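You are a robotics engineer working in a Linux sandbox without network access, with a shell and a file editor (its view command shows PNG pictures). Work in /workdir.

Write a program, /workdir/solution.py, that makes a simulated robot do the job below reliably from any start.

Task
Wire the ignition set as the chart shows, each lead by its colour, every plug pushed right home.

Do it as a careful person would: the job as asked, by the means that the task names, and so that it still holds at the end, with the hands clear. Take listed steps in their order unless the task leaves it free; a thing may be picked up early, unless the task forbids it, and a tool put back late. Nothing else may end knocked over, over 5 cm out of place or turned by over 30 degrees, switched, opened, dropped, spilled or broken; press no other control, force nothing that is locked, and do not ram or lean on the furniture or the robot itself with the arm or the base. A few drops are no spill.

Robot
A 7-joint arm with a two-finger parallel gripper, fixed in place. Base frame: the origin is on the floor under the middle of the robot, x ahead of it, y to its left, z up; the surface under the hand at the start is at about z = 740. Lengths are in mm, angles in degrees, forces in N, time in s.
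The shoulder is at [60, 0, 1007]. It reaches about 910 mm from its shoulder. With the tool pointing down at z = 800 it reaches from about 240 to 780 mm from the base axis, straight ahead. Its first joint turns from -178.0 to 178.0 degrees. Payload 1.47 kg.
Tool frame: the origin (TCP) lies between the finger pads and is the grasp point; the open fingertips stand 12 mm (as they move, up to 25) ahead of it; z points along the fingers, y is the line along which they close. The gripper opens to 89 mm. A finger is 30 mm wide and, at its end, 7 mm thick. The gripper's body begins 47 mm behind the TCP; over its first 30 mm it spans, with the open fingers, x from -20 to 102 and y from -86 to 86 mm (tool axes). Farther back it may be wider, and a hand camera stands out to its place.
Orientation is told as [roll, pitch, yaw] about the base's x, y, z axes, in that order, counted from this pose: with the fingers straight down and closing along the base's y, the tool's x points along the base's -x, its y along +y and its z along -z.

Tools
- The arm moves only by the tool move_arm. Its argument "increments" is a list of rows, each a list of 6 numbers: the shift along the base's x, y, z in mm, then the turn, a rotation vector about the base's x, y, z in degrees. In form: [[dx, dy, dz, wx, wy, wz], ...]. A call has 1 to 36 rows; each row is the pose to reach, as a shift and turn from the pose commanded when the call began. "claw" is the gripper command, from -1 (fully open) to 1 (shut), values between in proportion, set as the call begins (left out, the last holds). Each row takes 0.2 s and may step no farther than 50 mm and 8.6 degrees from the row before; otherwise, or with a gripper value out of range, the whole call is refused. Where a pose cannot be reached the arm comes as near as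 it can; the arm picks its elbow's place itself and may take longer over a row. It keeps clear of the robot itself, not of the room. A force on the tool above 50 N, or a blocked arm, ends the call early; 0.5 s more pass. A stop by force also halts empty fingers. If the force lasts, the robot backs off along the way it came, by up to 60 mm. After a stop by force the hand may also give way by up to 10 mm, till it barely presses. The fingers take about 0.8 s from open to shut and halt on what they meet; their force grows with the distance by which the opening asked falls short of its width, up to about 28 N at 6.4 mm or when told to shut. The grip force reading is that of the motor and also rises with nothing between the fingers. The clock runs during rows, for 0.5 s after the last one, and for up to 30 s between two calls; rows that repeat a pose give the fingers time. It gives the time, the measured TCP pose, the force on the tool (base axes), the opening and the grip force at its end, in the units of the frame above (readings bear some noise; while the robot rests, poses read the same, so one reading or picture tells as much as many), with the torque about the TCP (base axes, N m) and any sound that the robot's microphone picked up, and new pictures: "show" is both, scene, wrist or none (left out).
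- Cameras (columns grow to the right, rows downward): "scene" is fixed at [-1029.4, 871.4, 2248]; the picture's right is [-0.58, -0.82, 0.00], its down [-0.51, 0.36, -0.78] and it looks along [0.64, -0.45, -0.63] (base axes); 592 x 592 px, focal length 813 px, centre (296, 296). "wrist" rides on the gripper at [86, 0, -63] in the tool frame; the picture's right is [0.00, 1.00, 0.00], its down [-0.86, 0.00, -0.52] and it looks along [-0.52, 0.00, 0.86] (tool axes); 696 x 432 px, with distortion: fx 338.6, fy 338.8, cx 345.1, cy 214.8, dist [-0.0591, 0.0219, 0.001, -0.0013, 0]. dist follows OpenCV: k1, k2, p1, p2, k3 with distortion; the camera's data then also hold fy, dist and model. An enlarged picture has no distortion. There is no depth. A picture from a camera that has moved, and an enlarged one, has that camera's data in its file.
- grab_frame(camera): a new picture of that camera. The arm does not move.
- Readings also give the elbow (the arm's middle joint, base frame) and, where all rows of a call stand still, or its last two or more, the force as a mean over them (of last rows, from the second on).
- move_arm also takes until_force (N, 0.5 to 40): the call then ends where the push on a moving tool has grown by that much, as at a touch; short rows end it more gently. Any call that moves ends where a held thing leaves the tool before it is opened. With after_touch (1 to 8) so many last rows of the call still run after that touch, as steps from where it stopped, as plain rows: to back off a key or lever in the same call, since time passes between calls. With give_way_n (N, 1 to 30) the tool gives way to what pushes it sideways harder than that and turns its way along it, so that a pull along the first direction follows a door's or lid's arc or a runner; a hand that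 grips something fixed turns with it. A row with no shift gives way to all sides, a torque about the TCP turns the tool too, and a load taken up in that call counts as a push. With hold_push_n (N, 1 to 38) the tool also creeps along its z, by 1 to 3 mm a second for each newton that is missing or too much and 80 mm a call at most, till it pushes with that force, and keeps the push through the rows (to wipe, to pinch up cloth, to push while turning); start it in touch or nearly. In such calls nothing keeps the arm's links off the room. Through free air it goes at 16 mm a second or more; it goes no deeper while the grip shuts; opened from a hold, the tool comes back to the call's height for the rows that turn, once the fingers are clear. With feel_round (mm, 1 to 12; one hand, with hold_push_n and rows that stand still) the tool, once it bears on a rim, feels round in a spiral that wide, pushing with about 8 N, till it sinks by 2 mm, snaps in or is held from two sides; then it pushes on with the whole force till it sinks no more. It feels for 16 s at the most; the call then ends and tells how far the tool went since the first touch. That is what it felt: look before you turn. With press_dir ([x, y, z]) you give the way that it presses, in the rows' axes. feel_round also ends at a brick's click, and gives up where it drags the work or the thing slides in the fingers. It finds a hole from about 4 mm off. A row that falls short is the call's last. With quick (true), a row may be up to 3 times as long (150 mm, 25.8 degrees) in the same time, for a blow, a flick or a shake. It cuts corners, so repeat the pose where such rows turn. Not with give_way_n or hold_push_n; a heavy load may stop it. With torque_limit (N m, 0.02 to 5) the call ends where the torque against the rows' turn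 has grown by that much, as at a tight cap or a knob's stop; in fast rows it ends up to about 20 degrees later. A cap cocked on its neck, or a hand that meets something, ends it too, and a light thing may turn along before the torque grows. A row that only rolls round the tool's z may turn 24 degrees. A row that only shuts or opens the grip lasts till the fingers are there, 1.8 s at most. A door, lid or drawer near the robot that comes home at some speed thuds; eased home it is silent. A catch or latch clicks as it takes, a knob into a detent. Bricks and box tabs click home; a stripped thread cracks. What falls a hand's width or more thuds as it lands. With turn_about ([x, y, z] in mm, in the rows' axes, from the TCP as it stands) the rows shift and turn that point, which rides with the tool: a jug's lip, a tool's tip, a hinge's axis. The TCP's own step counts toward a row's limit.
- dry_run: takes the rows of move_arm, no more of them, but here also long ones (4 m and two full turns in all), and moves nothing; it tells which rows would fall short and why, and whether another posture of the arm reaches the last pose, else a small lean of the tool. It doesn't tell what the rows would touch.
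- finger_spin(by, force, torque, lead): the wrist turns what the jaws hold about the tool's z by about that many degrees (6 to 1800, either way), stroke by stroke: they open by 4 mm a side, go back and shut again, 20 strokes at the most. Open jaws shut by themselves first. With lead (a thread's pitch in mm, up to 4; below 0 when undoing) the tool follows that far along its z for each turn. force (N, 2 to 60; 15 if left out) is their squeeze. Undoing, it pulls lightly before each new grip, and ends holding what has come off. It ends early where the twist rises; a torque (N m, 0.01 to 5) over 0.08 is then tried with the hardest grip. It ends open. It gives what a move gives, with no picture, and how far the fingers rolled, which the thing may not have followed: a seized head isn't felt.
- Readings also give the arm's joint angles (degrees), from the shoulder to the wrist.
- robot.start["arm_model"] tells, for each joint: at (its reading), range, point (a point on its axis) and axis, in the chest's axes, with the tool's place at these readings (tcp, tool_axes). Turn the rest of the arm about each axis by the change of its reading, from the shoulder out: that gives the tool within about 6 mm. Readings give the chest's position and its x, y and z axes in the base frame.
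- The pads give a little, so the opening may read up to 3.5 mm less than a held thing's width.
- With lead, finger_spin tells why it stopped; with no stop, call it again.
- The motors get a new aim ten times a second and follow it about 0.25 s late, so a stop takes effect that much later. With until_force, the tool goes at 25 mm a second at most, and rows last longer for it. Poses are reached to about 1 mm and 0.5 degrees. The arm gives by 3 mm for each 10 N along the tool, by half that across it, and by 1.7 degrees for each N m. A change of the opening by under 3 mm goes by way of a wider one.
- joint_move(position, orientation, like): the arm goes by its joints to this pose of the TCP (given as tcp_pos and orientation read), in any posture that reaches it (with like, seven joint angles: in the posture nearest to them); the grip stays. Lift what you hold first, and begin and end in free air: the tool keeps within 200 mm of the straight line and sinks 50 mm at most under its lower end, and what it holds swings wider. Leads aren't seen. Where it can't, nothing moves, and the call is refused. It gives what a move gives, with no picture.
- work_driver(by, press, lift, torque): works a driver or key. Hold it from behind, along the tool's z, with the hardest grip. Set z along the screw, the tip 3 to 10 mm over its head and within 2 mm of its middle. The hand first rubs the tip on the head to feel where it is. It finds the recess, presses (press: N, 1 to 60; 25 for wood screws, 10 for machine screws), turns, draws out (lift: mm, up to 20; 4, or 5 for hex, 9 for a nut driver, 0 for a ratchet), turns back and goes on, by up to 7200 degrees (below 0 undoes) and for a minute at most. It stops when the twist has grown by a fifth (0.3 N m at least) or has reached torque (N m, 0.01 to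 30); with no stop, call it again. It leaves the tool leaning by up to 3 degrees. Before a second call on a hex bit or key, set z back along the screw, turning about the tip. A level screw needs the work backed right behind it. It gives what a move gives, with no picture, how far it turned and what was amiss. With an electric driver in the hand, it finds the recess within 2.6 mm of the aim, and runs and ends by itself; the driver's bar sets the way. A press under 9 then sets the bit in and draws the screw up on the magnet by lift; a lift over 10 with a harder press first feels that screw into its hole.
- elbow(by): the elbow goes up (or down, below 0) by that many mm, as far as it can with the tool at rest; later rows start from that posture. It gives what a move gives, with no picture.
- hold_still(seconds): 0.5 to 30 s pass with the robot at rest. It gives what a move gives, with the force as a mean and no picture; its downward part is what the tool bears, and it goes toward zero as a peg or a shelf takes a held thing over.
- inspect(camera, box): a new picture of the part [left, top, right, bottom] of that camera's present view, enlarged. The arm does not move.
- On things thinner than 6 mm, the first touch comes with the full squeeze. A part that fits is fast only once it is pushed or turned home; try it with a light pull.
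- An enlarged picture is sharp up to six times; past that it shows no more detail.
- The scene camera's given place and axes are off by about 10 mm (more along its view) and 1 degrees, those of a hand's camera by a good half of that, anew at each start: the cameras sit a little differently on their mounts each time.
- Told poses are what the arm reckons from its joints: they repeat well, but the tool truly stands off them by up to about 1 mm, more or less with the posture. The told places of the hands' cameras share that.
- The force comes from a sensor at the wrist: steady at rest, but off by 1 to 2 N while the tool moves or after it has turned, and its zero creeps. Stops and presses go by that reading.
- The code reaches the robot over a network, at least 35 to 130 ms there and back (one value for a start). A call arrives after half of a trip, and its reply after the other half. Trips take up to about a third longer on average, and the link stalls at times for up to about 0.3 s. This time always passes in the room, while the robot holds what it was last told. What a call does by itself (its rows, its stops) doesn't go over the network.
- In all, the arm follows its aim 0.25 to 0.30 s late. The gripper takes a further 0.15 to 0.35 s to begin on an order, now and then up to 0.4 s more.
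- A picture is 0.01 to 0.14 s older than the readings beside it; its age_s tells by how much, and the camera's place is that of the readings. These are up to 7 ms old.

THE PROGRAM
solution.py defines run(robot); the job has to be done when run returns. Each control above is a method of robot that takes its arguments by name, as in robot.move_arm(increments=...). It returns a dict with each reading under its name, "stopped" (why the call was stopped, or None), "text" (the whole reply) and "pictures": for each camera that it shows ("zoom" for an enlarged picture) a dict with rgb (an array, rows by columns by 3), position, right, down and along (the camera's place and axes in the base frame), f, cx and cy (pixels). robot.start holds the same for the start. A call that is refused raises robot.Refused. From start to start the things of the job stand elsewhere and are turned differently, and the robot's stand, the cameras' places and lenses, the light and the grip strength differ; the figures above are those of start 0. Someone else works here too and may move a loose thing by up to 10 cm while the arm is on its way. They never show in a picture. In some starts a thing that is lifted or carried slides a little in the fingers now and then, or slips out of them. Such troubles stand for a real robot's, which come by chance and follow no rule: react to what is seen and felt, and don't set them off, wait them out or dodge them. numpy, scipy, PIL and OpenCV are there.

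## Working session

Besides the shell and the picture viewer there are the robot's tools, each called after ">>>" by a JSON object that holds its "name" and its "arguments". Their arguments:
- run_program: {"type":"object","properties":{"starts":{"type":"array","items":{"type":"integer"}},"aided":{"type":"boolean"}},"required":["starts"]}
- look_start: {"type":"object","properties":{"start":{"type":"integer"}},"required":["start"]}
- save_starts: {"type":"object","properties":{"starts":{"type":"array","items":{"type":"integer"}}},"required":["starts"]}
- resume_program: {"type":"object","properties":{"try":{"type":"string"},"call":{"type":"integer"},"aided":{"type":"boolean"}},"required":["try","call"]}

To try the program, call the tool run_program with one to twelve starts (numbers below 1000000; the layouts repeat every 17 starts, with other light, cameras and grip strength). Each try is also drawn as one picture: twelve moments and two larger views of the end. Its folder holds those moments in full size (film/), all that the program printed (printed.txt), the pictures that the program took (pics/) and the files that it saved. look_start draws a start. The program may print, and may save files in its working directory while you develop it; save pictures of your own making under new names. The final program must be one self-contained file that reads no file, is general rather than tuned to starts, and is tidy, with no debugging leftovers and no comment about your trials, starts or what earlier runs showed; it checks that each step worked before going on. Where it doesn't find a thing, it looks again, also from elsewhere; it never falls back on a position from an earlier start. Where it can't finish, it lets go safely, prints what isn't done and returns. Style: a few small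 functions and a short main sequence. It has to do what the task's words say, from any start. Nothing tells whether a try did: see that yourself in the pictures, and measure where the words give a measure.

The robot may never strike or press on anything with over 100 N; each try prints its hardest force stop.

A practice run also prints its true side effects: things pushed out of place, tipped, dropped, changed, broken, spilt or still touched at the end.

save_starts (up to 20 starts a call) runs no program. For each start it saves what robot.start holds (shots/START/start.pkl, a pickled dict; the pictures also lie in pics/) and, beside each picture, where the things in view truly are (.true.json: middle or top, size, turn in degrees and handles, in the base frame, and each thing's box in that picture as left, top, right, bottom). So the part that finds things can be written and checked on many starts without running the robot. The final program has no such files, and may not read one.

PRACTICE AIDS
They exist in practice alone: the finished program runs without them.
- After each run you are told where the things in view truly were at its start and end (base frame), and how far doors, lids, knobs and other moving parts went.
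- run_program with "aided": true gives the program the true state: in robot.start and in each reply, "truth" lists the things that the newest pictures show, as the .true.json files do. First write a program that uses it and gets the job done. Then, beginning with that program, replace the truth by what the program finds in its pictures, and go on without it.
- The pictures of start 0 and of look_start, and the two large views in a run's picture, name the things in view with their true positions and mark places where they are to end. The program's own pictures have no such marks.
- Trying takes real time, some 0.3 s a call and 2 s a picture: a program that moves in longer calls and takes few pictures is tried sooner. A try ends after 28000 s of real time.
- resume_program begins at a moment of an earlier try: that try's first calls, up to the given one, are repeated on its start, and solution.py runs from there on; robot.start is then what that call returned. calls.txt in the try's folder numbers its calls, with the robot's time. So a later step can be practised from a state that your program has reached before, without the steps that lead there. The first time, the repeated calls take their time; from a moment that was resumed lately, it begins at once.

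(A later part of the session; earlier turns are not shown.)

View /workdir/v/a.png

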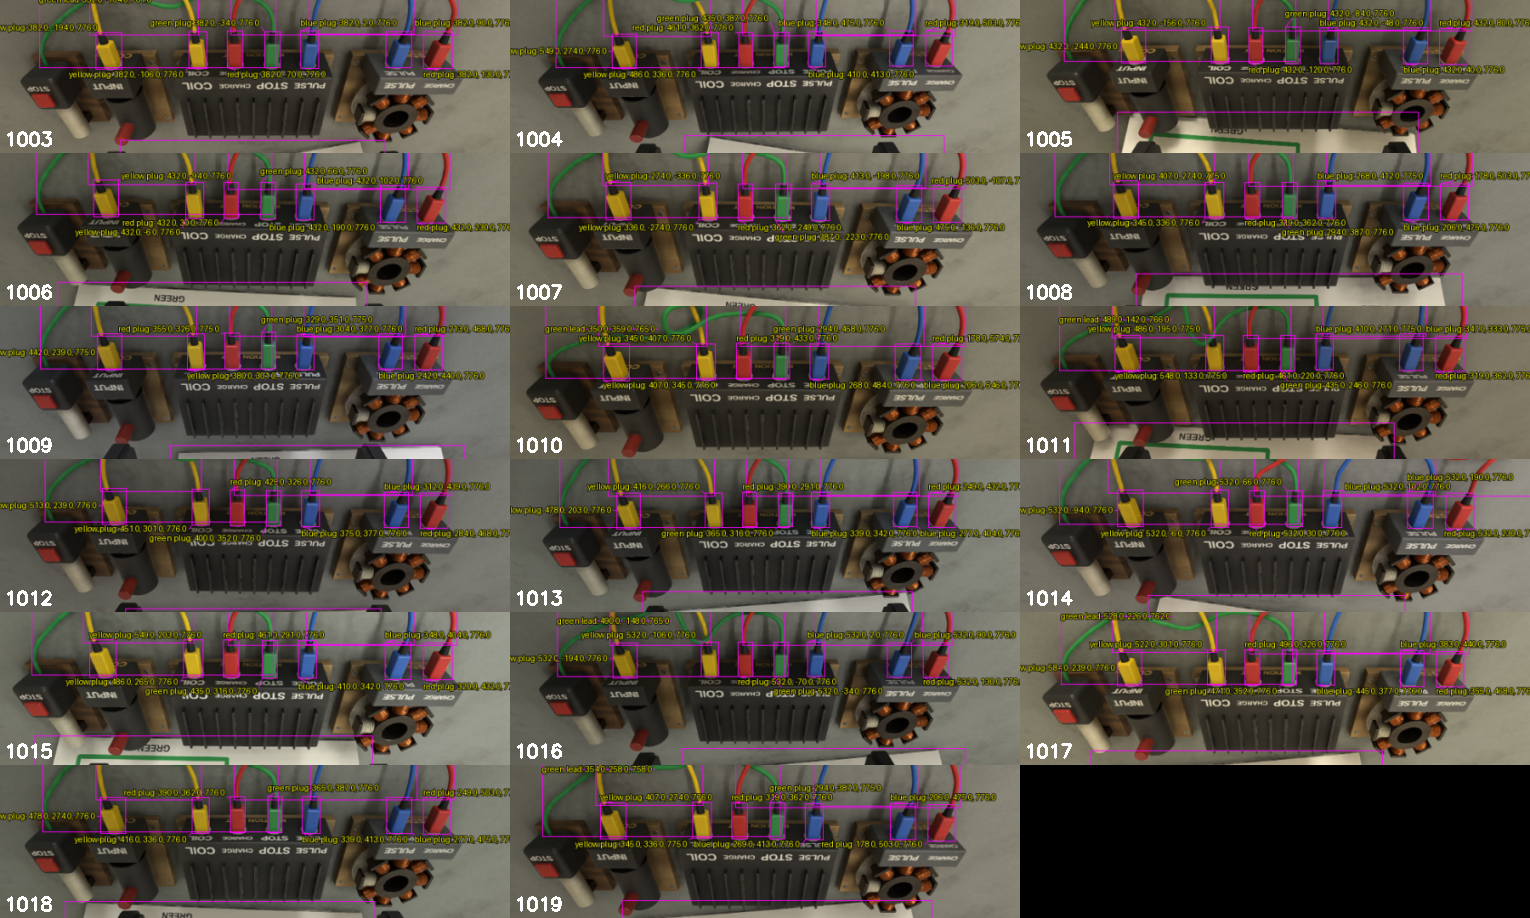

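```bash
cd /workdir && python - <<'E'
import glob,cv2,numpy as np
fs=sorted(glob.glob('runs/025_start1008/pics/*_zoom.png'))[:25]
ims=[]
for f in fs:
    im=cv2.imread(f)[::-1,::-1]; im=cv2.resize(im,(220,int(220*im.shape[0]/im.shape[1])),interpolation=cv2.INTER_AREA)
    c=np.zeros((220,220,3),np.uint8); c[:im.shape[0]]=im; cv2.putText(c,f.split('/')[-1][:3],(4,18),0,.6,(0,255,255),2); ims.append(c)
while len(ims)%7: ims.append(np.zeros_like(ims[0]))
cv2.imwrite('v/a.png',np.vstack([np.hstack(ims[i:i+7]) for i in range(0,len(ims),7)]))
E
```

```text
(no output)
```

View /workdir/v/a.png

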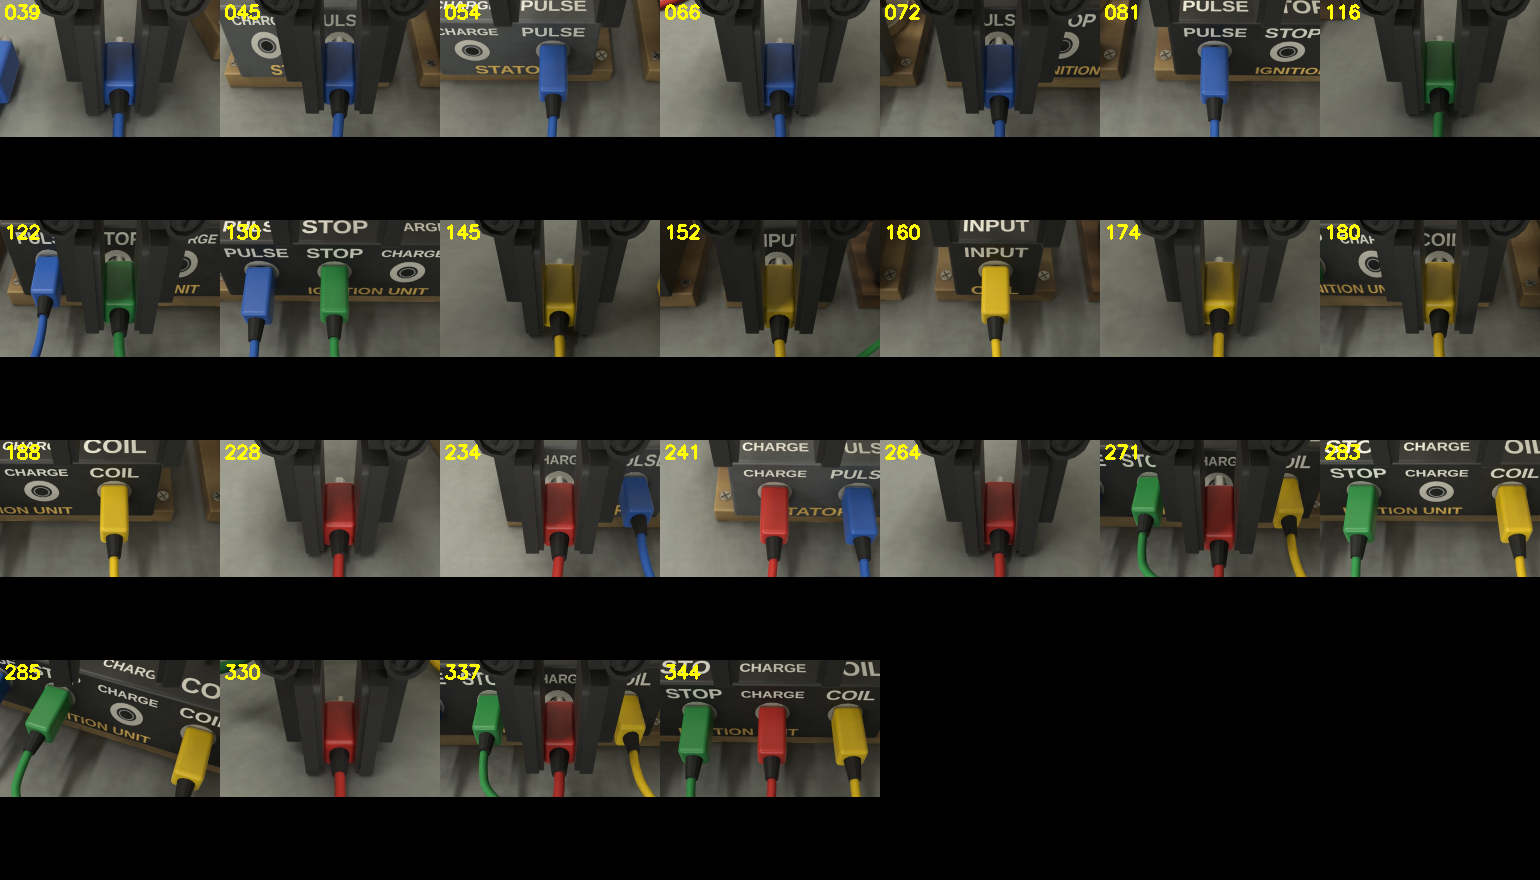

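```bash
cd /workdir && n=$(grep inspect runs/025_start1008/calls.txt | sed -n 20p | cut -d' ' -f1); sed -n "$((n-6)),$((n+14))p" runs/025_start1008/calls.txt | tr '\n' ';'; echo; ls runs/025_start1008/pics | grep png | sed -n '/264/,/330/p' | tr '\n' ' '; python - <<'E'
import glob,cv2,numpy as np
d='runs/025_start1008/pics/'
fs=[f for f in sorted(glob.glob(d+'*.png')) if 264<=int(f.split('/')[-1][:3])<=300 and 'zoom' not in f][:2]
ims=[cv2.imread(f)[::-1,::-1] for f in [d+'264_zoom.png',d+'271_zoom.png']+fs]
ims=[cv2.resize(i,(696,432)) for i in ims]
cv2.imwrite('v/a.png',np.vstack([np.hstack(ims[:2]),np.hstack(ims[2:4])])); print(fs)
E
md5sum solution.py
```

```text
225 379.7 s inspect;226 381.3 s move_arm;227 383.4 s move_arm;228 386.6 s move_arm;229 387.8 s move_arm;230 390.4 s elbow;231 390.4 s inspect;232 391.7 s move_arm;233 393.3 s move_arm;234 393.4 s grab_frame;235 395.1 s move_arm;236 396.3 s move_arm;237 398.8 s move_arm;238 399.8 s move_arm;239 401.9 s move_arm;240 403.1 s move_arm;241 404.1 s move_arm;242 405.3 s move_arm;243 405.4 s inspect;244 406.9 s move_arm;245 407.0 s inspect;
264_zoom.png 271_zoom.png 274_wrist.png 283_zoom.png 285_zoom.png 289_wrist.png 294_wrist.png 296_wrist.png 299_wrist.png 301_wrist.png 321_wrist.png 323_wrist.png 325_wrist.png 330_zoom.png ['runs/025_start1008/pics/274_wrist.png', 'runs/025_start1008/pics/289_wrist.png']
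1ddf7d3d89ad0230a9c6ff8770c88689  solution.py
```

View /workdir/v/a.png

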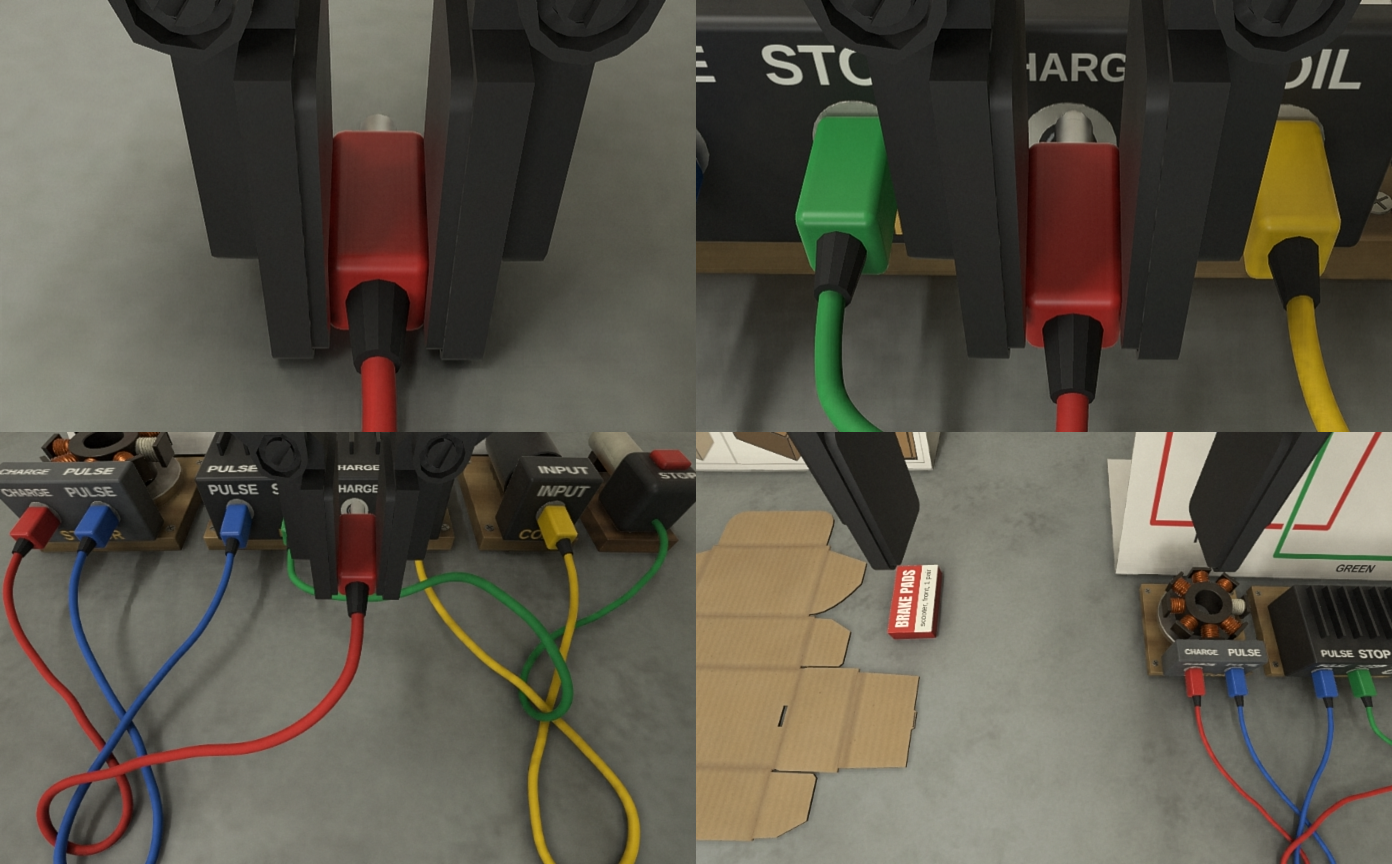

